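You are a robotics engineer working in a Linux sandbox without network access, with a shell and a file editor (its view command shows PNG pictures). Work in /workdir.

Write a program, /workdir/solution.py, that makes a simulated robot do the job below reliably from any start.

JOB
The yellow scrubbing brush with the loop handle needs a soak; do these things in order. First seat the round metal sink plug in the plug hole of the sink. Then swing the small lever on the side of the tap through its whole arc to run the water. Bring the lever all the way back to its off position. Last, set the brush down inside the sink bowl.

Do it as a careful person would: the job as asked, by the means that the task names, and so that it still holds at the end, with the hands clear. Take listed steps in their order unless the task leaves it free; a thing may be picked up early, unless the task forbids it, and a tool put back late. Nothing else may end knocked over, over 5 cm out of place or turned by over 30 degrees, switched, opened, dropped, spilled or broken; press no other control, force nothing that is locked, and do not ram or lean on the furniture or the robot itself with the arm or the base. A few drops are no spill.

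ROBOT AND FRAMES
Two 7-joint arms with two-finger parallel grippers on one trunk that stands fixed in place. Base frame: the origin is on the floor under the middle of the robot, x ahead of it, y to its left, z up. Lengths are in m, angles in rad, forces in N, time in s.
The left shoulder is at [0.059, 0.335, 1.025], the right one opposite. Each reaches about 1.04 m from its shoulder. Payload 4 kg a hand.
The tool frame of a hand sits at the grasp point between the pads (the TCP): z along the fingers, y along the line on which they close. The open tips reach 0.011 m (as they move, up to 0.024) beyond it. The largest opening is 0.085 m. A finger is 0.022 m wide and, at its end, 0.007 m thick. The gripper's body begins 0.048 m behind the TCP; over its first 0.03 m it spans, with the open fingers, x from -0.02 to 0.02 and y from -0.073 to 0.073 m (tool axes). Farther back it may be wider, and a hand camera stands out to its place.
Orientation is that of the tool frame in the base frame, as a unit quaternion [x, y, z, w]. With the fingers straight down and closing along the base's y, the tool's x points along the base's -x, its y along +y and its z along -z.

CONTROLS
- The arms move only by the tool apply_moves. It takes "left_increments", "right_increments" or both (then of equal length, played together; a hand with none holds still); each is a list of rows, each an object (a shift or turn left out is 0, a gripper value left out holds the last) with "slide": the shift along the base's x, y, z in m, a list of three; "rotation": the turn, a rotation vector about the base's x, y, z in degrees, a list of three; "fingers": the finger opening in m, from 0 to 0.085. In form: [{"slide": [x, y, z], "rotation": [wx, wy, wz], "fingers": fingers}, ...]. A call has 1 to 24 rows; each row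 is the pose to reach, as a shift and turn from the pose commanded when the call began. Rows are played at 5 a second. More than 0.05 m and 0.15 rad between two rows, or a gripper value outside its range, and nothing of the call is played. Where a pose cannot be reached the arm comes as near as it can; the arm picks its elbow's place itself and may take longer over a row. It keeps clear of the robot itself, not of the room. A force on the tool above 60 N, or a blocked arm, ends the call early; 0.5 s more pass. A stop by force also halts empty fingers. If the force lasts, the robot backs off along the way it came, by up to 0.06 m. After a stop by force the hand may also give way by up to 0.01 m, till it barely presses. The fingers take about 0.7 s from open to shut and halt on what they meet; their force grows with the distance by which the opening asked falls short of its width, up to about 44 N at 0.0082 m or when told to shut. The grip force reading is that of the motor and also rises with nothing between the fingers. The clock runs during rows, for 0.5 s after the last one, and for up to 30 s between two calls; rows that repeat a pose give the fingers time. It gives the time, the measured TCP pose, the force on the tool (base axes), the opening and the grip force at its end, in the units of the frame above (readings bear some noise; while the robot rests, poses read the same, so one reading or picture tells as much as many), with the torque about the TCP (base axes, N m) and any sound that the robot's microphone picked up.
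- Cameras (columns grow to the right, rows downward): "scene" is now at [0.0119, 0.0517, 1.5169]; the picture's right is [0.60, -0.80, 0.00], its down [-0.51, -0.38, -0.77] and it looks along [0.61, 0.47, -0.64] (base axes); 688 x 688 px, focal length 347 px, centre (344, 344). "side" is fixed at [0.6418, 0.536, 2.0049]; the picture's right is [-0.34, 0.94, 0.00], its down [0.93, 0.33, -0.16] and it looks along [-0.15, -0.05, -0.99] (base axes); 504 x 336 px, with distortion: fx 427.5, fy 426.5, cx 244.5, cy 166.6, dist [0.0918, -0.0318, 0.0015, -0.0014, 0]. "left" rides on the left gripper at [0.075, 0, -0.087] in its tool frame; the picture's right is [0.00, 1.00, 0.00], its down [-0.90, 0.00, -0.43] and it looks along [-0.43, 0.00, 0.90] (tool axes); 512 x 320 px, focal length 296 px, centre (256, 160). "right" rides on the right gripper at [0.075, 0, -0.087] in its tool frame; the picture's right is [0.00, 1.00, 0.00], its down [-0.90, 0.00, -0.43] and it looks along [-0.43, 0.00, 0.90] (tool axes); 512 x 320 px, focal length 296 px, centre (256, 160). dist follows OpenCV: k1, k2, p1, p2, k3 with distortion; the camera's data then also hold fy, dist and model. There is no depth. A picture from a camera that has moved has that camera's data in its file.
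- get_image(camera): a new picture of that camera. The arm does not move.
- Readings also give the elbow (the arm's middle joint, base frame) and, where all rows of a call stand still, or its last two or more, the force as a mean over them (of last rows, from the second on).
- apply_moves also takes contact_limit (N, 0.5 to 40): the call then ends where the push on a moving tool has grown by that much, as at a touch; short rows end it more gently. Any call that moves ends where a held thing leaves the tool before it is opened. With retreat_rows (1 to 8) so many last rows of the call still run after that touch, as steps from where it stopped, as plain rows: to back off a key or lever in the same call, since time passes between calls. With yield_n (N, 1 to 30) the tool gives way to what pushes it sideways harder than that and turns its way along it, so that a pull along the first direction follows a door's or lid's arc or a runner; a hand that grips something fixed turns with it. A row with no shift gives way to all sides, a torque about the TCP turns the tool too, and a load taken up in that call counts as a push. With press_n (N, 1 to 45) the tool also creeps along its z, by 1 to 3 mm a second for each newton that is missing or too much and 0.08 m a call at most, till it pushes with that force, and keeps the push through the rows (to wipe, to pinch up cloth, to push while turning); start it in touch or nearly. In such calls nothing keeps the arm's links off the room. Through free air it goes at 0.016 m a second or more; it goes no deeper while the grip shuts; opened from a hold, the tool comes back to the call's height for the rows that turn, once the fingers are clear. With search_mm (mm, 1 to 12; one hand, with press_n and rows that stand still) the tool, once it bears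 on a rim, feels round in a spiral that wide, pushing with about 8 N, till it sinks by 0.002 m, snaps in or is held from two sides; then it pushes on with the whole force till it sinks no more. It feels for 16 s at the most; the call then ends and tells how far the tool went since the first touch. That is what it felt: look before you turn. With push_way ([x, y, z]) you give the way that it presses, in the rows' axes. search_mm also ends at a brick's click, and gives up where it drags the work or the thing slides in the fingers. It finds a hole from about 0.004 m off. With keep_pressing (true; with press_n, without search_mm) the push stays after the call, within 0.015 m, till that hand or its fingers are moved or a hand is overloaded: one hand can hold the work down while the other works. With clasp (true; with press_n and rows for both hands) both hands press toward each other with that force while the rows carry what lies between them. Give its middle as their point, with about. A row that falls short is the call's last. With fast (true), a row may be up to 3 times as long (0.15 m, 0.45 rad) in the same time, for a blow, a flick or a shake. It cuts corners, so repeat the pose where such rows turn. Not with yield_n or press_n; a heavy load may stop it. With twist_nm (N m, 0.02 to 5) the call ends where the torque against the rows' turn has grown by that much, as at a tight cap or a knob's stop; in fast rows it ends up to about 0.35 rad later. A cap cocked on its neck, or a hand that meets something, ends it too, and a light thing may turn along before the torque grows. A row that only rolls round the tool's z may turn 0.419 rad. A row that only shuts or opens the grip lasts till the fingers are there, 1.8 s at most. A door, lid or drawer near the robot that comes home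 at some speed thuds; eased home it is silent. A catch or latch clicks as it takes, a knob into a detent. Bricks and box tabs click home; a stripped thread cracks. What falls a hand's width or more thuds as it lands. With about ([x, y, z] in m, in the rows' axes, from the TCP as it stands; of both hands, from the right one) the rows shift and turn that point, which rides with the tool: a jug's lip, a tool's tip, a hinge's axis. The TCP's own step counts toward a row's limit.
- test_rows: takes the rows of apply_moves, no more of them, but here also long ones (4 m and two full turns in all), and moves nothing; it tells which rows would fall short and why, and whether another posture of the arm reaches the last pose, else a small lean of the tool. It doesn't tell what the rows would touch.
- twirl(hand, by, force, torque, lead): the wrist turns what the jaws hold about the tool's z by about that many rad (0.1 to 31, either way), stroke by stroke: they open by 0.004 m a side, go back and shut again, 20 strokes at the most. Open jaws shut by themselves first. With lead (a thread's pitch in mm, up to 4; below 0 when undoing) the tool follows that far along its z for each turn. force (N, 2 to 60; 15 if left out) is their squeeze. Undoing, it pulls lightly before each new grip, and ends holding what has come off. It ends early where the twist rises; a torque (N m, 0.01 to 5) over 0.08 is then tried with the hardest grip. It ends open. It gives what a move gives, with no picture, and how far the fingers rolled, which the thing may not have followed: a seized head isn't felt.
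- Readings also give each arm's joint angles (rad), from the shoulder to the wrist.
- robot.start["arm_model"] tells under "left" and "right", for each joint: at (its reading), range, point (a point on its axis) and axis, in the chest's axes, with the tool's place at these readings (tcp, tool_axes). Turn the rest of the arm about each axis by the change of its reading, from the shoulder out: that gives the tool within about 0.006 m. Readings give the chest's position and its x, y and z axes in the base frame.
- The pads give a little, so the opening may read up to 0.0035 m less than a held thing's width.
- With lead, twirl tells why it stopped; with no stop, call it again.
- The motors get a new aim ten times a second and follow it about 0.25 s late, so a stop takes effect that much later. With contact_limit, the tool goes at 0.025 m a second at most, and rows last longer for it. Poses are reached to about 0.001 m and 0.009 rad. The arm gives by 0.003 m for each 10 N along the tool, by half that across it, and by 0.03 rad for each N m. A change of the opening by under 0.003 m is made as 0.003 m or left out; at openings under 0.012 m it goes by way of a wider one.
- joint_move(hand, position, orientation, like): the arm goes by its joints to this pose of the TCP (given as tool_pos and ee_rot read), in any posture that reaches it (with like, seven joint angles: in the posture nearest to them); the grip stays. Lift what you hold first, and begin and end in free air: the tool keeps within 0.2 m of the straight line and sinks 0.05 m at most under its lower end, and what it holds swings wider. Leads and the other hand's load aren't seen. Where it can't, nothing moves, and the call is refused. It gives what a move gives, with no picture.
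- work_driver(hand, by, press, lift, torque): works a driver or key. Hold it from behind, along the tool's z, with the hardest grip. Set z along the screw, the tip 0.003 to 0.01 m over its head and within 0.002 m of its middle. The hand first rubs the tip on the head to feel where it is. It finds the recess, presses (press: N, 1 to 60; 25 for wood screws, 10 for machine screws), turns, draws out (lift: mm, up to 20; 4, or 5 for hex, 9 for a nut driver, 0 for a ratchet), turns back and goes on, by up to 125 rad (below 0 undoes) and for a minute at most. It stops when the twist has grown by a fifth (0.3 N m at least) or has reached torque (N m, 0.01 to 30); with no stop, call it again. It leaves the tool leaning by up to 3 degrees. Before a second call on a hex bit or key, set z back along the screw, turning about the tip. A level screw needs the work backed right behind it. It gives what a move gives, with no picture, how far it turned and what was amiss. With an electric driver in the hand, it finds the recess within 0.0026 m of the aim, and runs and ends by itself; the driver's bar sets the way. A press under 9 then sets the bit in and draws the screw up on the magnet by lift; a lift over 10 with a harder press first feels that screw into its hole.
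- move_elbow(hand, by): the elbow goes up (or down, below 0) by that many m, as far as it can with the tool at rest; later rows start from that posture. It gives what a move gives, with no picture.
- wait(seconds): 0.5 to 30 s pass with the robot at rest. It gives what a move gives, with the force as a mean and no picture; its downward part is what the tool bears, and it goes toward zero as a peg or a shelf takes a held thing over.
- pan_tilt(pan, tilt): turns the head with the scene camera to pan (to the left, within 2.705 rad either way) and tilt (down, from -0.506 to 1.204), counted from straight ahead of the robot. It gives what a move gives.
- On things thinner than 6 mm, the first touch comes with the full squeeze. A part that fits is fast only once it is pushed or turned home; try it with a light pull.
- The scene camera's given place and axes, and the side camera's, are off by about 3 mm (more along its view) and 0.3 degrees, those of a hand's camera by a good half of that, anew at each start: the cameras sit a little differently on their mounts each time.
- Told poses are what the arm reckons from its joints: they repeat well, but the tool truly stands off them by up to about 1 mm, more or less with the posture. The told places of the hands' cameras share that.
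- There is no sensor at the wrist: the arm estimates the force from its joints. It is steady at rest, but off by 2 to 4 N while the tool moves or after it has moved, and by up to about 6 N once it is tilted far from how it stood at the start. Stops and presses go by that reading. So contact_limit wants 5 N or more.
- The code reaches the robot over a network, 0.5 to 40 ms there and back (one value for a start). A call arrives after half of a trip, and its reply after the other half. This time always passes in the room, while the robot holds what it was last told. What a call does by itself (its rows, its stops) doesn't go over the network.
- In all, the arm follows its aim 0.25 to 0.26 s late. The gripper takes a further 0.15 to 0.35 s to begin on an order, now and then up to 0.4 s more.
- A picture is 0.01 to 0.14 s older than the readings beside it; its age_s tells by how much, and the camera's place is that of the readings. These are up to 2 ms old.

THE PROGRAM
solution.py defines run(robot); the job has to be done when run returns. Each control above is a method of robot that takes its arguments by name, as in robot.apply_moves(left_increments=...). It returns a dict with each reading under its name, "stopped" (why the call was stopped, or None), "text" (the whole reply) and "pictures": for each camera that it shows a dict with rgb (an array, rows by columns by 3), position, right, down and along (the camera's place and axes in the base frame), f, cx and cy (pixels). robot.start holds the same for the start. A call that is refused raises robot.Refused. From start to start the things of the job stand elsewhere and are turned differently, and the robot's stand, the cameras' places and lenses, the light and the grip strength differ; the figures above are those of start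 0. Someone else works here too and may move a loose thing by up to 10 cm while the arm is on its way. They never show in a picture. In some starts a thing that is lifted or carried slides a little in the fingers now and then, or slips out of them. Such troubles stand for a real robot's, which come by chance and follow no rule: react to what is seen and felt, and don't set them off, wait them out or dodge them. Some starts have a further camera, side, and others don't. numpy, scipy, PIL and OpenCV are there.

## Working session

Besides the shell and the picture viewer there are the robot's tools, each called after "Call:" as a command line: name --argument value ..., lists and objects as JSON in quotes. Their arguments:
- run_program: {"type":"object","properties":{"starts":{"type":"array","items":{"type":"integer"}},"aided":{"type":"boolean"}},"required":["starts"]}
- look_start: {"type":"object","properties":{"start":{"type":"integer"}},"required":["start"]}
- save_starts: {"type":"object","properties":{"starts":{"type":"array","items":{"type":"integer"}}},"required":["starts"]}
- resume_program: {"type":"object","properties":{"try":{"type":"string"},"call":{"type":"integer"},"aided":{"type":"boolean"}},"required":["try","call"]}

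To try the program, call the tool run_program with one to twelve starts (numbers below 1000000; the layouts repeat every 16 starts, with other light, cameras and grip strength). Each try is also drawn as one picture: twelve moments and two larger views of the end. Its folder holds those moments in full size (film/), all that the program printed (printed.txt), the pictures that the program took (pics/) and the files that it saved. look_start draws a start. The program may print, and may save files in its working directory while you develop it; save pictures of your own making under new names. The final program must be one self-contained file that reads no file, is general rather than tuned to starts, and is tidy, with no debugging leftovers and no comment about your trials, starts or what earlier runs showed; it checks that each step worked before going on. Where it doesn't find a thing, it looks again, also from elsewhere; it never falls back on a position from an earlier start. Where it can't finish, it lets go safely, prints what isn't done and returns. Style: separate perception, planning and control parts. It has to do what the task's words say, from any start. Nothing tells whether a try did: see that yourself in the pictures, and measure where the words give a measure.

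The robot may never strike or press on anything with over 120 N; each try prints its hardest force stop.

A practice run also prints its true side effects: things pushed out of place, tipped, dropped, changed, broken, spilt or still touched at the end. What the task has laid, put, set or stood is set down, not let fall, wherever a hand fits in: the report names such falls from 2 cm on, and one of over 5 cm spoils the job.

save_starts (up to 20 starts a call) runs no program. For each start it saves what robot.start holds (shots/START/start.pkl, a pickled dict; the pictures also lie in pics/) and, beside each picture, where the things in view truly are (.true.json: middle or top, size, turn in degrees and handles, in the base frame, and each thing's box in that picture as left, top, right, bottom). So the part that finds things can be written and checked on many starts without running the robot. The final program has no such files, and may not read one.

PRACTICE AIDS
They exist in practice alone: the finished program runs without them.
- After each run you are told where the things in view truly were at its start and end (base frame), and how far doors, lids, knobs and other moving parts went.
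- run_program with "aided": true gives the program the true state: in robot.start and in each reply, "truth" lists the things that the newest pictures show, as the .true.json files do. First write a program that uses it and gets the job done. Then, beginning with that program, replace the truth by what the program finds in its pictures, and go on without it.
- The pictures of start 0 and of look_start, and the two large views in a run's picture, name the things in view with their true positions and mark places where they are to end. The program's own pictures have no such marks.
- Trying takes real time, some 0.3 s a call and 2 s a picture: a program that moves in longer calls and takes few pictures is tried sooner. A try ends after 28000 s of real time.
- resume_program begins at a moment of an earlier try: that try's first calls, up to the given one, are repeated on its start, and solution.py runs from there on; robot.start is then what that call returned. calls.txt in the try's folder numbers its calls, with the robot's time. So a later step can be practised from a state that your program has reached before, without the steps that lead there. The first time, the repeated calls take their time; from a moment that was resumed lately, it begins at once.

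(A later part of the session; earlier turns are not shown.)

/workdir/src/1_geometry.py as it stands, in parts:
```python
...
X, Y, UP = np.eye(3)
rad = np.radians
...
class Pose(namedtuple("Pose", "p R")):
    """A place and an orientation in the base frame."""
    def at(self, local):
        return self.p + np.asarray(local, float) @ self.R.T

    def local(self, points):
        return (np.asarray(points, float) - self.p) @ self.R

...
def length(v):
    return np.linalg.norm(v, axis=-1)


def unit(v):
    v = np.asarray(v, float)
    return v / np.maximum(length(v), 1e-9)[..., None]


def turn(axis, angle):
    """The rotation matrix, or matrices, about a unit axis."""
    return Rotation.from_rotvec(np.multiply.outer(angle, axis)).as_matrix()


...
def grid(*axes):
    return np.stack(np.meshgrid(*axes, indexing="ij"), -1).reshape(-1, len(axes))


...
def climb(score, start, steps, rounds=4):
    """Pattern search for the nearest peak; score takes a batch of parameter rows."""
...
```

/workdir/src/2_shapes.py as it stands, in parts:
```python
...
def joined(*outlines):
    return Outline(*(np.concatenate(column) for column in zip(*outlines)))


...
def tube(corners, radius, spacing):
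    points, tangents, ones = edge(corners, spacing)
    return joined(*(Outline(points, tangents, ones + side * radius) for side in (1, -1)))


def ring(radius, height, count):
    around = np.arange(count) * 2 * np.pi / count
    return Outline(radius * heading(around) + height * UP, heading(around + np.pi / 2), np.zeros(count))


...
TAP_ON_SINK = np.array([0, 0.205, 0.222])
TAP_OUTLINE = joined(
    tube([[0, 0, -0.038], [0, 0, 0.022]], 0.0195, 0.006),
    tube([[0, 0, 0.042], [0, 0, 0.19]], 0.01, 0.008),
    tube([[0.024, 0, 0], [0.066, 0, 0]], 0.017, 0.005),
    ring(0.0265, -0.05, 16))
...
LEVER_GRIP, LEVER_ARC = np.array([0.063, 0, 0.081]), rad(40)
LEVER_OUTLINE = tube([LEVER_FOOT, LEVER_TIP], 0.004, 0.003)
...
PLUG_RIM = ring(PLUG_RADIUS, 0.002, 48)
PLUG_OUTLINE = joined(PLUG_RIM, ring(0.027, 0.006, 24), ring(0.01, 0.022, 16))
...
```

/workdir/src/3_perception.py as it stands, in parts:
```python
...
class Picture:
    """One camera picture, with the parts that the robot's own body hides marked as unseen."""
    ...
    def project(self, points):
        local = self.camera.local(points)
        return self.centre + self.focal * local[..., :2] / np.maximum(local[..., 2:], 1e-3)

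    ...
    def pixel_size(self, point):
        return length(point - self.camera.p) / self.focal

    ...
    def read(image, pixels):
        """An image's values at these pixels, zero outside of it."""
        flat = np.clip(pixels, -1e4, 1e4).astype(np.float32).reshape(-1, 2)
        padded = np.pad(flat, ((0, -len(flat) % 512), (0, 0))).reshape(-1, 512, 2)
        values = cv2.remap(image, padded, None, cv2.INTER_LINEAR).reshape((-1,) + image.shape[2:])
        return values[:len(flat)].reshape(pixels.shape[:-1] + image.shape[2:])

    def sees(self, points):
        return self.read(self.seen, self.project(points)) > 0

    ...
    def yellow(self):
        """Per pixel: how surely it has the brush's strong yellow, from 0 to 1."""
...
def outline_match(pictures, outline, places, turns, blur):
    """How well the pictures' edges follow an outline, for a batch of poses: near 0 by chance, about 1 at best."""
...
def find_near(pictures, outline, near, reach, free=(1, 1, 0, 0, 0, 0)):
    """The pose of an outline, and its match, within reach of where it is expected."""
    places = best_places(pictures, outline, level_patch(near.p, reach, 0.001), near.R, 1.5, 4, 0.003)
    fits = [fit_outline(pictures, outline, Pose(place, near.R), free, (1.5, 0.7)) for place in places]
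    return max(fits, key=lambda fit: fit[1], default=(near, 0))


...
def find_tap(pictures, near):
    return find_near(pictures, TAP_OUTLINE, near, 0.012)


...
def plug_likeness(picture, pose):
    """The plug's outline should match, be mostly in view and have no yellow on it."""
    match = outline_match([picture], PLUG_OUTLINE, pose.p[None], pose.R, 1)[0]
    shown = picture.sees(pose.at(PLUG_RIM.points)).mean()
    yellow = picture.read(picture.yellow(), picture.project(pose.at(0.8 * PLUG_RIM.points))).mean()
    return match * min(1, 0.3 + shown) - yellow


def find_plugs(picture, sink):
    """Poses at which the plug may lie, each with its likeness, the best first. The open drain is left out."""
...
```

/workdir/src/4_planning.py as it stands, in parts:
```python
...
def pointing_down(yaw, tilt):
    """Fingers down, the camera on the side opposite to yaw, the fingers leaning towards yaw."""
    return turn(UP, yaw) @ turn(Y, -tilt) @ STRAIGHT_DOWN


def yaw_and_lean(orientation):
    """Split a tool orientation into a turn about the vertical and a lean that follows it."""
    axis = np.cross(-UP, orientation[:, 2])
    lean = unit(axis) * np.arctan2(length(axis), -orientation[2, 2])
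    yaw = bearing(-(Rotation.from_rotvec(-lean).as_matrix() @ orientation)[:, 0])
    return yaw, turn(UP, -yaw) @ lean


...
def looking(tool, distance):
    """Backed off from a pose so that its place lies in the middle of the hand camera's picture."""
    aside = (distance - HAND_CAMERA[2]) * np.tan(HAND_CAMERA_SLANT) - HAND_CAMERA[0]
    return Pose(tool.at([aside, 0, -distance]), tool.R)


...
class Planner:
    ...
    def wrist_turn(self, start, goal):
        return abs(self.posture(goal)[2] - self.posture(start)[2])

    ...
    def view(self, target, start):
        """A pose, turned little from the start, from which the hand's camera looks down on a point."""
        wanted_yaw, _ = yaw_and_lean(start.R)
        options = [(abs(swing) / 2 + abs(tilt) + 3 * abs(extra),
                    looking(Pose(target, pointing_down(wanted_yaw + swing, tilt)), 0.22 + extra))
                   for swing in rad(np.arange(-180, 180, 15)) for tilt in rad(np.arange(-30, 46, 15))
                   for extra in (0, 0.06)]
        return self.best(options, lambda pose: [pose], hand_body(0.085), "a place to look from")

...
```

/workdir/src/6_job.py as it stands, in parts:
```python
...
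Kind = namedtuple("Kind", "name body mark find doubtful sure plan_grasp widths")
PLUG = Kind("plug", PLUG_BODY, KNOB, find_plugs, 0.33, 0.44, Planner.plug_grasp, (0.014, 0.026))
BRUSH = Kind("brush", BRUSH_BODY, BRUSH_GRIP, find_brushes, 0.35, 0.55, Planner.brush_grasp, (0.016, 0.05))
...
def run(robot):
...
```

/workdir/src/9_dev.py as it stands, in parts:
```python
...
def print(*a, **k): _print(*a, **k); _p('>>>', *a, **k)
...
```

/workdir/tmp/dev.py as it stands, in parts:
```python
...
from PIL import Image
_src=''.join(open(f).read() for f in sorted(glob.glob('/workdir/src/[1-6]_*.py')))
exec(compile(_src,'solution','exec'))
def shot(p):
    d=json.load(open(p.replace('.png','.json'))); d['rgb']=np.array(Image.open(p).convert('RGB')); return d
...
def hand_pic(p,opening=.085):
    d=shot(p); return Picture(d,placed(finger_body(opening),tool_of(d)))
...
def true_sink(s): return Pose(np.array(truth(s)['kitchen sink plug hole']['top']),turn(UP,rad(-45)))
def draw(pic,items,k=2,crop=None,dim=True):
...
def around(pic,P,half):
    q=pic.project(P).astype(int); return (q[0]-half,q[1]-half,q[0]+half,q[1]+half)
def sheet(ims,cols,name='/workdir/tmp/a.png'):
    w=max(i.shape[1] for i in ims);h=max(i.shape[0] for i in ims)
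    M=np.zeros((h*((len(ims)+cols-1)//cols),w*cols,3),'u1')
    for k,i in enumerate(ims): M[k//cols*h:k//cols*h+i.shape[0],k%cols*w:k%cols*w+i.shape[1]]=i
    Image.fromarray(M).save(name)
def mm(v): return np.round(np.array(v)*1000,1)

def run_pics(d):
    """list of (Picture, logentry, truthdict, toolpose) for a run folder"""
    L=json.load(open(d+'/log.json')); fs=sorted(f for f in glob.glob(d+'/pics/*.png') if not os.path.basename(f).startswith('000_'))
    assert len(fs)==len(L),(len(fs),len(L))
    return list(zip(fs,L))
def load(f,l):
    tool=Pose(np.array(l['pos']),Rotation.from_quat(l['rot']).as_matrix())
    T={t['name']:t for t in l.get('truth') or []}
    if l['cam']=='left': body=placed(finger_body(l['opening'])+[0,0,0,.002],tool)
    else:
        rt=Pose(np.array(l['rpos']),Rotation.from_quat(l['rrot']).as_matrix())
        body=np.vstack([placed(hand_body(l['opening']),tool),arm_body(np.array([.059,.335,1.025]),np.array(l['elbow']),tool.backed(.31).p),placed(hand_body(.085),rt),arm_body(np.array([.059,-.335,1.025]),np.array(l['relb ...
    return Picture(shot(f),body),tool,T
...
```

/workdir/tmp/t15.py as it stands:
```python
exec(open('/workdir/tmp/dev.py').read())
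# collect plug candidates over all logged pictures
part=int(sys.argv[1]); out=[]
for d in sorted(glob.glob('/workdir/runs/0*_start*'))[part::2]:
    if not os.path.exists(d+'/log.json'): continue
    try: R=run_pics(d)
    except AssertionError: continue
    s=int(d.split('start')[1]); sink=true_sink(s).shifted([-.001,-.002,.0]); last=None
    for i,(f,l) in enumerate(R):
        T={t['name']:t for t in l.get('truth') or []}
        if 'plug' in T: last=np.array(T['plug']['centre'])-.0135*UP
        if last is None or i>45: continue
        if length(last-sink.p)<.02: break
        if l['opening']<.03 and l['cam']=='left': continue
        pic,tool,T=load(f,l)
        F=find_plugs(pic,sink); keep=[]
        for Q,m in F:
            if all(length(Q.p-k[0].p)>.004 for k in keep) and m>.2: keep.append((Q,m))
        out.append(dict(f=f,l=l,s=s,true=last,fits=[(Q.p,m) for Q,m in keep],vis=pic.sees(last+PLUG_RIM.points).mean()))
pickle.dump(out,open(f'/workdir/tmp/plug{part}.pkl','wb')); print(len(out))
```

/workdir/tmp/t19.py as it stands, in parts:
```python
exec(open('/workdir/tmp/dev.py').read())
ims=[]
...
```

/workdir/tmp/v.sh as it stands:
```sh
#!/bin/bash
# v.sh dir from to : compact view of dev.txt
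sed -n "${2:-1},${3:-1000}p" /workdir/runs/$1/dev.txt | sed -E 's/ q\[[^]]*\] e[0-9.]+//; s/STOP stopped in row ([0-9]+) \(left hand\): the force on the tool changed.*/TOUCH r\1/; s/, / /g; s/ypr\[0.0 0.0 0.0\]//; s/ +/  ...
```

```bash
cd /workdir && n=$(grep -n "holds under" runs/015_start113/dev.txt | cut -d: -f1); tmp/v.sh 015_start113 1 $((n+45)) 230 | sed 's/<bring_lever<run_water//; s/<throw_lever//; s/<seat_plug//; s/ yaw .* tilt [0-9]*//' | grep -v "nudge\|release"
```

```text
 [1] t3.9 swing_aside<survey [0.3709 0.3963 1.1949] F[0.1 0.8 -0.6] op0.0851 
 [2] t7.0 swing_aside<survey [0.168 0.6478 1.2246] F[-0.6 0.4 0.3] op0.0851 
 [3] pic 1 scene survey<_run_code
 = find_sink [0.4006 0.7778 0.7258] ypr[-44.7 0.0 0.0] m=0.67 ERR [2.6 11.8 -14.2]None (1.5s)
 = find_spout 13.5 m=0.51 true 20.0 (0.0s)
 [4] t11.8 go<measure_sink<survey [0.2386 0.6986 1.1456] F[-1.3 -0.6 0.9] op0.0851 
 [5] pic 2 left measure_sink<survey
 [6] t13.5 go<measure_sink<survey [0.3801 0.5862 1.0856] F[-0.1 0.7 -0.2] op0.0851 
 [7] pic 3 left measure_sink<survey
 = refine_sink [0.3981 0.764 0.7383] ypr[-44.7 0.0 0.0] m=0.86 ERR [0.1 -2.0 -1.7]None (0.2s)
 find_plugs others [0.4 0.4 0.39 0.39] = find_plugs [0.4436 0.2802 0.9083] m=0.42 ERR [-0.4 3.2 -1.2] (0.9s)
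 find_brushes others [0.82 0.82 0.54 0.54] = find_brushes [0.5833 0.1836 0.9083] ypr[-74.3 0.0 0.0] m=0.82 ERR [-5.7 2.6 -1.7] (0.6s)
 [8] t17.6 go<step_aside<likely_places [0.1076 0.6614 1.2248] F[-0.1 0.1 -0.5] op0.0851 
 [9] pic 4 scene likely_places<search<pick_up
 find_plugs others [0.4 0.4 0.39 0.38] = find_plugs [0.444 0.2802 0.9083] m=0.41 ERR [0.0 3.2 -1.2] (0.7s)
 [10] t22.5 go<search<pick_up [0.2036 0.5164 1.1919] F[-0.1 1.4 -1.0] op0.0851 
 [11] t26.6 go<search<pick_up [0.2998 0.3703 1.1594] F[-0.4 0.1 -0.6] op0.0851 
 [12] t30.6 go<search<pick_up [0.3909 0.2323 1.1281] F[0.2 1.0 0.5] op0.0851 
 [13] pic 5 left search<pick_up
 find_plugs others [0.8 0.48 0.48 0.3] = find_plugs [0.4443 0.278 0.9083] m=0.80 ERR [0.3 1.0 -1.2] (0.5s)
 [14] t36.0 go<approach<pick_up [0.3956 0.2776 1.0934] F[-0.7 0.8 0.6] op0.0851 
 [15] t40.7 go<approach<pick_up [0.3994 0.32 1.0597] F[0.9 0.0 -0.2] op0.0851 
 [16] pic 6 left approach<pick_up
 find_plugs others [0.5 0.39 -0.1 -0.27] = find_plugs [0.4453 0.2758 0.9083] m=0.50 ERR [1.3 -1.2 -1.2] (0.3s)
 [17] t42.5 approach<pick_up [0.4321 0.288 0.9982] F[0.3 0.4 1.2] op0.0451 
 [18] pic 7 left approach<pick_up
 = find_drain [0.3981 0.764 0.7383] ypr[-44.7 0.0 0.0] m=0.00 ERR [0.1 -2.0 -1.7]None (0.0s)
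 find_plugs others [0.47 0.19 0.17 -0.08] = find_plugs [0.4455 0.2755 0.9083] m=0.47 ERR [1.5 -1.5 -1.2] (0.2s)
 [19] t43.5 approach<pick_up [0.4321 0.2881 0.9983] F[0.4 0.4 1.2] op0.0451 
 [20] t46.2 feel<approach<pick_up [0.4427 0.2782 0.9449] F[-0.3 -0.4 0.8] op0.0451 
 [21] pic 8 left still_there<approach<pick_up
 [22] t47.2 approach<pick_up [0.4311 0.289 1.0035] F[0.7 0.4 2.1] op0.0451 
 [23] t48.6 go<search<pick_up [0.3925 0.3271 1.129] F[-1.3 2.1 -1.0] op0.0851 
 [24] pic 9 left search<pick_up
 find_plugs others [0.32 0.31 0.27 0.21] = find_plugs [0.5212 0.2866 0.9083] m=0.32 ERR [0.2 -0.4 -1.2] (0.3s)
 [25] t52.0 go<step_aside<likely_places [0.1066 0.6629 1.2254] F[0.7 1.5 -0.8] op0.0851 
 [26] pic 10 scene likely_places<search<pick_up
 find_plugs others [0.41 0.4 0.37 0.36] = find_plugs [0.5166 0.2888 0.9083] m=0.49 ERR [-4.4 1.8 -1.2] (0.8s)
 [27] t57.3 go<search<pick_up [0.216 0.504 1.1822] F[-1.8 0.3 0.1] op0.0851 
 [28] t61.4 go<search<pick_up [0.3192 0.3543 1.1425] F[-1.0 -0.7 -0.4] op0.0851 
 [29] t65.5 go<search<pick_up [0.4224 0.2052 1.1027] F[-0.6 1.7 -1.5] op0.0851 
 [30] pic 11 left search<pick_up
 find_plugs others [0.64 0.35 0.35 0.31] = find_plugs [0.5209 0.2881 0.9083] m=0.65 ERR [-0.1 1.1 -1.2] (0.4s)
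 [31] t71.0 go<approach<pick_up [0.4481 0.2666 1.0809] F[0.3 1.0 -0.4] op0.0851 
 [32] t75.9 go<approach<pick_up [0.4743 0.328 1.0595] F[0.3 1.4 1.2] op0.0851 
 [33] pic 12 left approach<pick_up
 find_plugs others [0.27 0.27 0.27 0.23] = find_plugs [0.5225 0.2852 0.9083] m=0.40 ERR [1.5 -1.8 -1.2] (0.4s)
 [34] t77.7 approach<pick_up [0.5088 0.2969 0.9986] F[0.0 0.6 -0.8] op0.0451 
 [35] pic 13 left approach<pick_up
 = find_drain [0.3981 0.764 0.7383] ypr[-44.7 0.0 0.0] m=0.00 ERR [0.1 -2.0 -1.7]None (0.0s)
 find_plugs others [0.44 0.44 0.44 0.44] = find_plugs [0.5225 0.285 0.9083] m=0.45 ERR [1.5 -2.0 -1.2] (0.3s)
 [36] t78.7 approach<pick_up [0.5087 0.2969 0.9986] F[0.1 0.5 -0.8] op0.0451 
 [37] t81.5 feel<approach<pick_up [0.5193 0.2876 0.9453] F[-0.6 -0.2 0.3] op0.0451 
 [38] pic 14 left still_there<approach<pick_up
 [39] t83.4 grip<pick_up [0.5192 0.2875 0.9455] F[-0.7 -0.5 0.3] op0.0205 
 [40] t84.7 pick_up [0.5191 0.2878 0.9955] F[-0.9 1.1 -1.0] op0.0205 
 [41] t89.6 go<carry<put_plug [0.405 0.7645 0.8848] F[-0.4 0.4 -1.3] op0.02 
 [42] pic 15 left put_plug
 = find_drain [0.3992 0.7647 0.7383] ypr[-44.7 0.0 0.0] m=0.98 ERR [1.2 -1.3 -1.7]None (0.1s)
 = track_plug [0.4074 0.7649 0.8475] ypr[51.3 -0.3 0.3] m=0.69 ERR [1.4 -1.2 -2.0] (0.1s)
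 [43] t91.1 lower_plug<put_plug [0.3965 0.7638 0.8257] F[-0.2 1.5 -1.4] op0.02 
 [44] pic 16 left put_plug
 = track_plug [0.3992 0.7643 0.7893] ypr[51.3 -0.3 0.2] m=0.73 ERR [1.2 -0.8 -0.2] (0.1s)
 [45] t92.1 lower_plug<put_plug [0.3962 0.7642 0.7892] F[-1.4 0.2 -1.1] op0.02 
 [47] t95.6 feel<put_plug [0.3968 0.7643 0.7777] F[0.9 0.5 1.6] op0.02 TOUCH r11
 [55] t106.7 put_plug [0.3819 0.7607 0.8309] F[-0.5 1.6 -1.3] op0.0455 
 [56] pic 17 left put_plug
>>> The plug is pressed in 1.5 mm off centre and holds under a light pull.
 [57] t111.7 go<measure_tap<run_water [0.5355 0.6491 1.1063] F[-0.4 1.3 -0.7] op0.0851 
 [58] pic 18 left measure_tap<run_water
 [59] t113.0 go<measure_tap<run_water [0.5971 0.7927 1.073] F[-1.1 1.2 0.4] op0.0851 
 [60] pic 19 left measure_tap<run_water
 = find_tap [0.5438 0.911 0.9603] ypr[-44.7 0.0 0.0] m=0.60 (0.1s)
 = find_lever -0.2 m=0.76 true -0.0 (0.0s)
 [61] t114.5 throw_lever<bring_lever [0.5964 0.8123 1.0657] F[-1.6 1.7 0.0] op0.0451 
 [62] t117.4 feel [0.5888 0.8669 1.0408] F[-1.0 3.2 -0.4] op0.0451 
 [64] t123.8 throw_lever [0.5623 0.8355 1.0339] F[5.0 3.7 5.0] op0.0273 
 [65] t127.8 throw_lever [0.5506 0.8228 1.0227] F[0.6 0.8 0.3] op0.0264 TOUCH r17
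 [66] t128.8 throw_lever [0.5525 0.8266 1.0263] F[-2.0 0.2 -2.5] op0.0264 
 [68] t131.4 throw_lever<bring_lever [0.561 0.7631 1.055] F[-0.6 2.4 -0.1] op0.0451 
 [69] t132.1 throw_lever<bring_lever [0.5608 0.7671 1.0516] F[-0.4 2.1 0.4] op0.0451 
 [70] t132.8 bring_lever<run_water [0.5878 0.7844 1.0713] F[-1.2 1.6 -1.0] op0.0451 
 [71] pic 20 left bring_lever<run_water
 = find_lever 38.2 m=0.40 true 40.0 (0.0s)
>>> The lever stands at 38 degrees.
 [72] t133.6 throw_lever<bring_lever [0.5604 0.776 1.0481] F[-2.5 1.2 0.5] op0.0451 
 [73] t136.5 feel [0.5533 0.8308 1.023] F[-1.3 1.4 -0.3] op0.0451 
 [75] t143.2 throw_lever [0.5751 0.8581 1.0409] F[-10.7 -3.3 1.4] op0.0275 
 [76] t146.8 throw_lever [0.5897 0.8756 1.0432] F[-3.7 -0.5 -1.1] op0.0268 TOUCH r16
 [77] t147.7 throw_lever [0.5874 0.8718 1.0432] F[-1.1 3.1 -0.8] op0.0264 
 [79] t150.2 throw_lever<bring_lever [0.5945 0.8085 1.0715] F[-0.6 2.2 -1.2] op0.0451 
 [80] t150.9 throw_lever<bring_lever [0.598 0.8045 1.0705] F[-0.8 1.4 -1.1] op0.0451 
 [81] t151.7 bring_lever<run_water [0.588 0.7841 1.0728] F[-1.7 1.8 -0.2] op0.0451 
 [82] pic 21 left bring_lever<run_water
 = find_lever 0.0 m=0.79 true 0.0 (0.0s)
>>> The lever stands at 0 degrees.
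 [83] t155.3 go<approach<pick_up [0.5666 0.2423 1.1006] F[0.3 0.6 -0.2] op0.0851 
 [84] pic 22 left approach<pick_up<place_brush
 find_brushes others [0.85 0.72 0.49 0.42] = find_brushes [0.5898 0.1802 0.9083] ypr[-70.0 0.0 0.0] m=0.85 ERR [0.8 -0.8 -1.7] (1.0s)
 [85] t157.3 approach<pick_up [0.5849 0.1966 1.0409] F[1.7 1.5 -0.5] op0.0605 
 [86] pic 23 left approach<pick_up<place_brush
 find_brushes others [0.85 0.75 0.45 0.45] = find_brushes [0.5893 0.1799 0.9083] ypr[-70.7 0.0 0.0] m=0.85 ERR [0.3 -1.1 -1.7] (1.0s)
 [87] t159.1 approach<pick_up [0.584 0.1958 1.041] F[0.9 2.7 0.2] op0.0605 
 [88] t161.8 feel<approach<pick_up [0.5891 0.1817 0.9877] F[-0.3 1.5 0.4] op0.0605 
 [89] pic 24 left still_there<approach<pick_up
 [90] t163.3 grip<pick_up<place_brush [0.5891 0.1815 0.9877] F[-0.2 1.6 0.5] op0.0255 
 [91] t164.7 pick_up [0.5886 0.1813 1.0378] F[-0.7 0.1 -1.5] op0.0255 
 [92] t166.4 go<carry<put_brush [0.5196 0.2999 1.0373] F[-0.6 0.5 -0.4] op0.0255 
 [93] t170.8 go<carry<put_brush [0.3834 0.645 0.8583] F[0.1 1.0 0.2] op0.0255 
```

```bash
cd /workdir; cat > tmp/t20.py <<'EOF'
exec(open('/workdir/tmp/dev.py').read())
R=run_pics('runs/015_start113'); ims=[]
for i in (0,4,5,6,8,10,11,12):
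    pic,tool,T=load(*R[i]); p=np.array(T['plug']['centre'])-.0135*UP
    pose,m=find_near([pic],PLUG_OUTLINE,Pose(p,np.eye(3)),.008)
    k=300*pic.pixel_size(p)/.11; c=around(pic,p+.008*UP,int(.055/pic.pixel_size(p)))
    a=draw(pic,[],k=k,crop=c)[:300,:300]; b=draw(pic,[(PLUG_OUTLINE,pose,(255,0,0))],k=k,crop=c)[:300,:300].copy()
    cv2.putText(b,f'{m:.2f}',(2,14),0,.5,(255,0,255),1); ims.append(b)
d='runs/014_start113/pics/'; sink=true_sink(113)
pic=hand_pic(d+'013_left.png'); F=find_plugs(pic,sink); print([(sink.local(q.p).round(3),round(m,2)) for q,m in F[:4]])
ims.append(cv2.resize(draw(pic,[(PLUG_OUTLINE,F[0][0],(255,0,0))],k=1),(300,188)))
pic=Picture(shot(d+'004_scene.png')); F=find_plugs(pic,sink); print([(sink.local(q.p).round(3),round(m,2)) for q,m in F[:4]])
ims.append(draw(pic,[(PLUG_OUTLINE,F[0][0],(255,0,0))],k=2,crop=around(pic,F[0][0].p,75)))
sheet(ims,5)
EOF
python3 tmp/t20.py
```

```text
[(array([0.169, 0.098, 0.   ]), np.float64(0.29)), (array([ 0.18, -0.16,  0.  ]), np.float64(0.29)), (array([ 0.181, -0.16 ,  0.   ]), np.float64(0.29)), (array([0.16 , 0.079, 0.   ]), np.float64(0.29))]
[(array([-0.738, -0.23 ,  0.17 ]), np.float64(0.45)), (array([ 0.374, -0.315,  0.17 ]), np.float64(0.41)), (array([ 0.586, -0.129,  0.17 ]), np.float64(0.4)), (array([-0.705, -0.202,  0.17 ]), np.float64(0.4))]
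```

View /workdir/tmp/a.png

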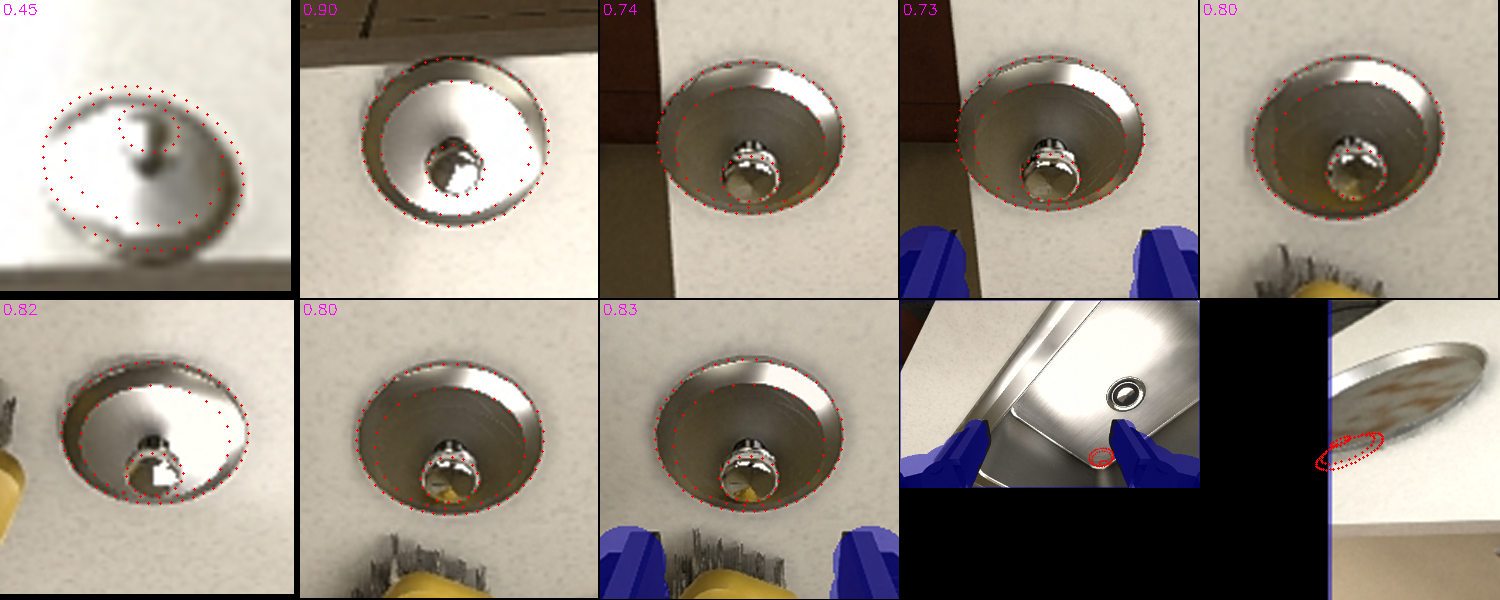

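```bash
cd /workdir && sed -i 's/    F=find_plugs/    F=find_plugs/' tmp/t15.py && python3 - <<'EOF'
s=open('/workdir/tmp/t15.py').read()
s=s.replace("part=int(sys.argv[1]); out=[]","part=int(sys.argv[1]); out=[]\ndef plug_likeness(picture,pose): return outline_match([picture], PLUG_OUTLINE, pose.p[None], pose.R, 1)[0]")
open('/workdir/tmp/t15.py','w').write(s)
EOF
(python3 tmp/t15.py 0 & python3 tmp/t15.py 1; wait)
cat > tmp/t21.py <<'EOF'
exec(open('/workdir/tmp/dev.py').read())
D=pickle.load(open('tmp/plug0.pkl','rb'))+pickle.load(open('tmp/plug1.pkl','rb'))
rows=[]
for e in D:
    pic,tool,T=load(e['f'],e['l']); sink=true_sink(e['s'])
    for p,m in e['fits']:
        err=length(p-e['true']); pose=Pose(p,np.eye(3))
        ok=err<(.012 if e['l']['cam']=='left' else .02)
        if not ok and err<.045: continue
        if ok and m<max(mm_ for pp,mm_ in e['fits'] if length(pp-e['true'])<.02): continue
        if ok and (e['l']['who'].startswith(('still','measure','put_','_dc'))): continue
        shown=pic.sees(pose.at(PLUG_RIM.points)).mean()
        yl=pic.read(pic.yellow(), pic.project(pose.at(0.8 * PLUG_RIM.points))).mean()
        steep=unit(pic.camera.p-p)[2]
        rows.append((e['l']['cam'],ok,m*min(1,.3+shown),yl,shown,steep,pic.pixel_size(p)*1000,e['f'][14:]+' '+e['l']['who'][:20]))
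pickle.dump(rows,open('tmp/rows.pkl','wb'))
for cam in ('left','scene'):
  for ok in (True,False):
    R=sorted([r for r in rows if r[0]==cam and r[1]==ok],key=lambda r:r[2] if ok else -r[2])
    print(cam,ok,len(R),'  [m yellow shown steep mm/px]')
    for r in R[:12]: print('  ',np.round(r[2:-1],2),r[-1])
EOF
python3 tmp/t21.py
```

```text
137
149
left True 107   [m yellow shown steep mm/px]
   [0.34 0.   0.5  0.43 0.85] 009_start10/pics/027_left.png try_view<search<pick
   [0.49 0.01 0.54 0.57 0.97] 009_start7/pics/027_left.png try_view<search<pick
   [0.49 0.01 1.   0.76 1.15] 013_start11/pics/029_left.png search<pick_up<seat_
   [0.52 0.04 1.   0.81 0.65] 013_start11/pics/034_left.png approach<pick_up<sea
   [0.52 0.07 0.58 0.62 1.07] 011_start6/pics/027_left.png search<pick_up<seat_
   [0.53 0.01 0.6  0.56 0.99] 009_start11/pics/027_left.png try_view<search<pick
   [0.55 0.01 1.   0.81 0.9 ] 013_start11/pics/032_left.png approach<pick_up<sea
   [0.56 0.1  1.   0.8  0.66] 009_start10/pics/032_left.png approach<pick_up<sea
   [0.56 0.07 0.58 0.62 1.07] 011_start3/pics/027_left.png search<pick_up<seat_
   [0.57 0.   1.   0.8  0.64] 008_start3/pics/029_left.png approach<pick_up<try
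   [0.57 0.15 0.85 0.65 1.02] 013_start11/pics/027_left.png search<pick_up<seat_
   [0.58 0.01 0.62 0.38 0.94] 009_start8/pics/027_left.png try_view<search<pick
left False 1092   [m yellow shown steep mm/px]
   [0.54 0.7  0.79 0.44 2.34] 011_start3/pics/006_left.png measure_sink<survey
   [0.52 0.69 0.92 0.45 2.3 ] 011_start5/pics/006_left.png measure_sink<survey
   [0.52 0.67 0.83 0.45 2.29] 008_start5/pics/006_left.png measure_sink<survey
   [0.52 0.54 0.71 0.44 2.35] 013_start8/pics/006_left.png measure_sink<survey
   [0.5  0.68 0.92 0.45 2.3 ] 013_start5/pics/006_left.png measure_sink<survey
   [0.5  0.67 0.75 0.45 2.33] 008_start3/pics/006_left.png measure_sink<survey
   [0.49 0.5  0.71 0.45 2.34] 009_start8/pics/006_left.png measure_sink<survey
   [0.49 0.71 0.88 0.44 2.35] 008_start2/pics/006_left.png measure_sink<survey
   [0.48 0.49 0.67 0.44 2.35] 011_start8/pics/006_left.png measure_sink<survey
   [0.48 0.   0.62 0.77 2.08] 015_start113/pics/016_left.png search<pick_up<seat_
   [0.47 0.68 1.   0.45 2.31] 015_start115/pics/006_left.png measure_sink<survey
   [0.47 0.51 0.67 0.44 1.18] 011_start6/pics/032_left.png approach<pick_up<sea
scene True 32   [m yellow shown steep mm/px]
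   [0.41 0.   1.   0.78 2.97] 015_start113/pics/004_scene.png survey<_run_code
   [0.41 0.   1.   0.78 2.97] 015_start113/pics/011_scene.png likely_places<search
   [0.47 0.   1.   0.77 2.64] 008_start1/pics/004_scene.png survey<_run_code
   [0.52 0.   1.   0.63 3.45] 010_start15/pics/004_scene.png survey<_run_code
   [0.54 0.   1.   0.67 2.65] 013_start5/pics/030_scene.png likely_places<search
   [0.56 0.06 1.   0.74 3.14] 015_start113/pics/032_scene.png likely_places<search
   [0.58 0.   1.   0.78 3.03] 009_start12/pics/004_scene.png survey<_run_code
   [0.58 0.   1.   0.66 2.89] 010_start14/pics/004_scene.png survey<_run_code
   [0.58 0.   1.   0.68 3.27] 008_start3/pics/004_scene.png survey<_run_code
   [0.59 0.   1.   0.68 3.27] 011_start3/pics/004_scene.png survey<_run_code
   [0.59 0.   1.   0.66 2.9 ] 008_start4/pics/004_scene.png survey<_run_code
   [0.59 0.   1.   0.74 2.49] 010_start13/pics/004_scene.png survey<_run_code
scene False 244   [m yellow shown steep mm/px]
   [0.46 0.   0.69 0.49 4.79] 015_start113/pics/032_scene.png likely_places<search
   [0.46 0.   0.69 0.48 4.79] 015_start113/pics/004_scene.png survey<_run_code
   [0.45 0.98 1.   0.64 2.85] 010_start13/pics/004_scene.png survey<_run_code
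   [0.44 0.   0.73 0.49 4.78] 015_start113/pics/011_scene.png likely_places<search
   [0.43 1.   1.   0.64 2.68] 013_start8/pics/030_scene.png likely_places<search
   [0.43 1.   1.   0.75 2.36] 013_start5/pics/030_scene.png likely_places<search
   [0.43 0.01 0.79 0.49 4.8 ] 009_start12/pics/004_scene.png survey<_run_code
   [0.43 1.   1.   0.75 2.36] 011_start5/pics/004_scene.png survey<_run_code
   [0.43 1.   1.   0.75 2.36] 008_start5/pics/004_scene.png survey<_run_code
   [0.43 1.   1.   0.75 2.36] 013_start5/pics/004_scene.png survey<_run_code
   [0.42 0.   0.6  0.62 3.96] 010_start14/pics/004_scene.png survey<_run_code
   [0.42 0.   1.   0.64 3.7 ] 009_start12/pics/004_scene.png survey<_run_code
```

```bash
cd /workdir && python3 - <<'EOF'
def sub(p,*pairs):
    p='/workdir/src/'+p; s=open(p).read()
    for a,b in pairs:
        assert s.count(a)==1,(p,a,s.count(a)); s=s.replace(a,b)
    open(p,'w').write(s)
sub('3_perception.py',
('''    """The plug's outline should match, be mostly in view and have no yellow on it."""''','''    """How well the plug's outline matches; less where it is partly hidden, on yellow or only a few pixels wide."""'''),
('''    return match * min(1, 0.3 + shown) - yellow
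''','''    return match * min(1, 0.3 + shown) - 0.25 * yellow - 20 * picture.pixel_size(pose.p)
'''))
sub('6_job.py',('find_plugs, 0.33, 0.44','find_plugs, 0.3, 0.43'))
sub('4_planning.py',('''        """A pose, turned little from the start, from which the hand's camera looks down on a point."""
        wanted_yaw, _ = yaw_and_lean(start.R)
        options = [(abs(swing) / 2 + abs(tilt) + 3 * abs(extra),
                    looking(Pose(target, pointing_down(wanted_yaw + swing, tilt)), 0.22 + extra))
                   for swing in rad(np.arange(-180, 180, 15)) for tilt in rad(np.arange(-30, 46, 15))
                   for extra in (0, 0.06)]
''','''        """A pose, with the wrist turned little from the start, from which the hand's camera looks down on a point."""
        options = []
        for yaw, tilt, extra in grid(rad(np.arange(0, 360, 15)), rad(np.arange(-30, 46, 15)), (0, 0.06)):
            pose = looking(Pose(target, pointing_down(yaw, tilt)), 0.22 + extra)
            options.append((self.wrist_turn(start, pose) / 2 + abs(tilt) + 3 * extra, pose))
'''))
import pickle,numpy as np
rows=pickle.load(open('/workdir/tmp/rows.pkl','rb'))
for cam in ('left','scene'):
    for ok in (True,False):
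        v=sorted(r[2]-.25*r[3]-.02*r[6] for r in rows if r[0]==cam and r[1]==ok)
        print(cam,ok,np.round(v[:10] if ok else v[::-1][:10],2))
EOF
cat > tmp/t22.py <<'EOF'
exec(open('/workdir/tmp/dev.py').read())
S=[]
for d in sorted(glob.glob('runs/0*_start*')):
    if not os.path.exists(d+'/log.json'): continue
    try: R=run_pics(d)
    except AssertionError: continue
    s=int(d.split('start')[1]); sink=true_sink(s); true=Pose(sink.at(TAP_ON_SINK),sink.R)
    taps=[x for x in R if x[1]['who'].startswith('measure_tap')]
    checks=[x for x in R if 'lever' in x[1]['who'] or x[1]['who'].startswith('run_water')]
    if len(taps)<2: continue
    P=[load(*x)[0] for x in taps]
    tap,m=find_tap(P,true)
    for x in taps+checks:
        pic,tool,T=load(*x)
        if 'tap lever' in T: S.append((x,tap.p,tap.R,T['tap lever']['now']))
    print(d,mm(true.local(tap.p)),[round(t[3]) for t in S if t[0][0].startswith(d+'/')])
pickle.dump(S,open('tmp/lever.pkl','wb'))
ims=[]
for x,p,Rm,a in [t for t in S if t[3]>35][:8]:
    pic,_,_=load(*x); pose=Pose(p,Rm@turn(X,rad(a)))
    ims.append(draw(pic,[(LEVER_OUTLINE,pose,(255,0,0))],k=3,crop=around(pic,pose.at(LEVER_GRIP*[1,1,.8]),58)))
sheet(ims,4)
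EOF
python3 tmp/t22.py
```

```text
left True [0.32 0.47 0.47 0.48 0.5  0.5  0.51 0.52 0.52 0.53]
left False [0.44 0.38 0.37 0.36 0.36 0.36 0.35 0.35 0.35 0.35]
scene True [0.35 0.35 0.41 0.46 0.48 0.49 0.52 0.52 0.52 0.53]
scene False [0.37 0.36 0.35 0.35 0.35 0.35 0.34 0.34 0.34 0.34]
runs/007_start0 [-1.6  1.3  0. ] [0, 0, 40, 0]
runs/008_start1 [0.5 0.3 0. ] [0, 0, 40, 0]
runs/008_start2 [-0.  -0.1  0. ] [0, 0, 40, 0]
runs/008_start3 [ 2.6 -0.3  0. ] [0, 0, 40, 0]
runs/008_start4 [ 3.  -0.5  0. ] [0, 0, 40, 0]
runs/008_start5 [6.3 1.  0. ] [0, 0, 40, 0]
runs/008_start6 [2.6 2.1 0. ] [0, 0, 40, 0]
runs/010_start13 [ 3.1 -2.6  0. ] [0, 0, 40, 0]
runs/010_start14 [-0.7  3.1  0. ] [0, 0, 40, 0]
runs/010_start15 [-0.3 -1.9  0. ] [0, 0, 40, 0]
runs/015_start113 [ 1.2 -0.   0. ] [0, 0, 40, 0]
runs/015_start115 [-0.9  1.   0. ] [0, 0, 28, 40, 40, 0]
```

View /workdir/tmp/a.png

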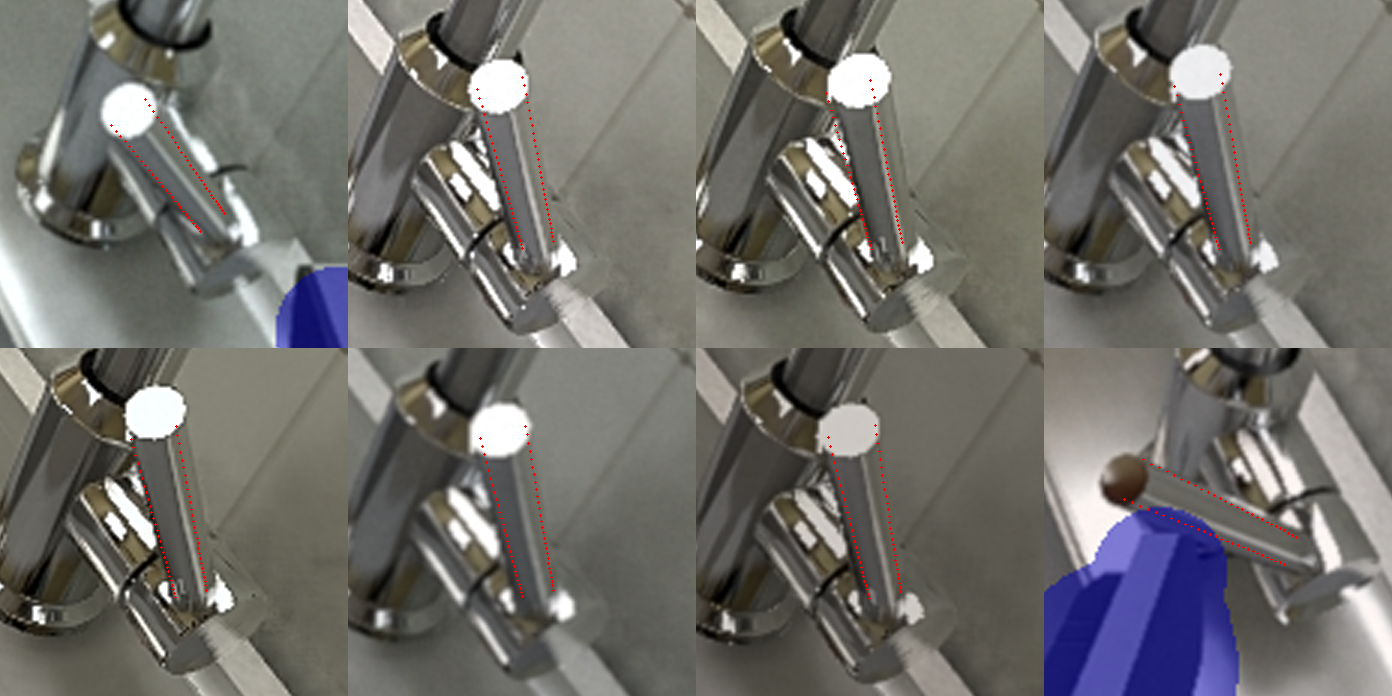

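```bash
cd /workdir && cat > tmp/t23.py <<'EOF'
exec(open('/workdir/tmp/dev.py').read())
S=pickle.load(open('tmp/lever.pkl','rb'))
runs={}
for x,p,Rm,a in S: runs.setdefault(x[0].split('/pics')[0],dict(tap=Pose(p,Rm),pics=[]))['pics'].append((load(*x)[0],a))
def outline(q):
    fx,tx,tz,r,re=q
    foot,tip=np.array([fx,0,.02]),np.array([tx,0,tz]); end=ring(re,0,24)
    return joined(tube([foot,tip],r,.004),end._replace(points=end.points+tip))
def score(run,o,p,blur=1,with_tap=True):
    v=np.mean([outline_match([pic],o,p,run['tap'].R@turn(X,rad(a)),blur) for pic,a in run['pics']],0)
    if with_tap: v=v+np.mean([outline_match([pic],TAP_OUTLINE,p,run['tap'].R,blur) for pic,a in run['pics'][:2]],0)
    return v
q=np.array([.059,.063,.104,.0045,.0046])
for it in range(3):
    o=outline(q)
    for r in runs.values():
        for b in (2,1):
            p,m=climb(lambda rows:score(r,o,rows,b),r['tap'].p,[.001]*3,3); r['tap']=Pose(p,r['tap'].R)
    q,m=climb(lambda rows:[np.mean([score(r,outline(x),r['tap'].p[None],1,False)[0] for r in runs.values()]) for x in rows],q,[.001,.001,.001,.0004,.0004],3)
    print(mm(q),round(m,3))
for d,r in runs.items():
    sink=true_sink(int(d.split('start')[1])); print(d,mm(sink.local(r['tap'].p)-TAP_ON_SINK),[round(float(outline_match([pic],outline(q),r['tap'].p[None],r['tap'].R@turn(X,rad(a)),1)[0]),2) for pic,a in r['pics']])
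EOF
python3 tmp/t23.py
```

```text
[ 57.5  64.  104.5   4.6   4.9] 0.583
[ 57.7  64.  104.5   4.6   4.9] 0.586
[ 57.7  64.  104.5   4.6   4.9] 0.586
runs/007_start0 [ 0.7 -0.3  3. ] [0.5, 0.64, 0.71, 0.67]
runs/008_start1 [-0.   1.9 -3. ] [0.56, 0.61, 0.58, 0.61]
runs/008_start2 [ 2.6 -1.   2. ] [0.56, 0.65, 0.56, 0.66]
runs/008_start3 [ 3.3 -0.3  0.5] [0.56, 0.66, 0.56, 0.68]
runs/008_start4 [ 4.1 -1.9  3. ] [0.58, 0.41, 0.46, 0.67]
runs/008_start5 [ 5.   2.2 -2. ] [0.59, 0.69, 0.58, 0.71]
runs/008_start6 [ 2.1  3.  -1.8] [0.56, 0.68, 0.55, 0.66]
runs/010_start13 [ 4.5 -3.3  1.8] [0.44, 0.64, 0.65, 0.66]
runs/010_start14 [1.6 1.1 3. ] [0.49, 0.67, 0.46, 0.55]
runs/010_start15 [-0.7 -1.5 -2. ] [0.48, 0.62, 0.53, 0.49]
runs/015_start113 [ 1.9 -0.  -1. ] [0.57, 0.66, 0.42, 0.7]
runs/015_start115 [-0.6  1.   0.2] [0.55, 0.68, 0.64, 0.49, 0.48, 0.52]
```

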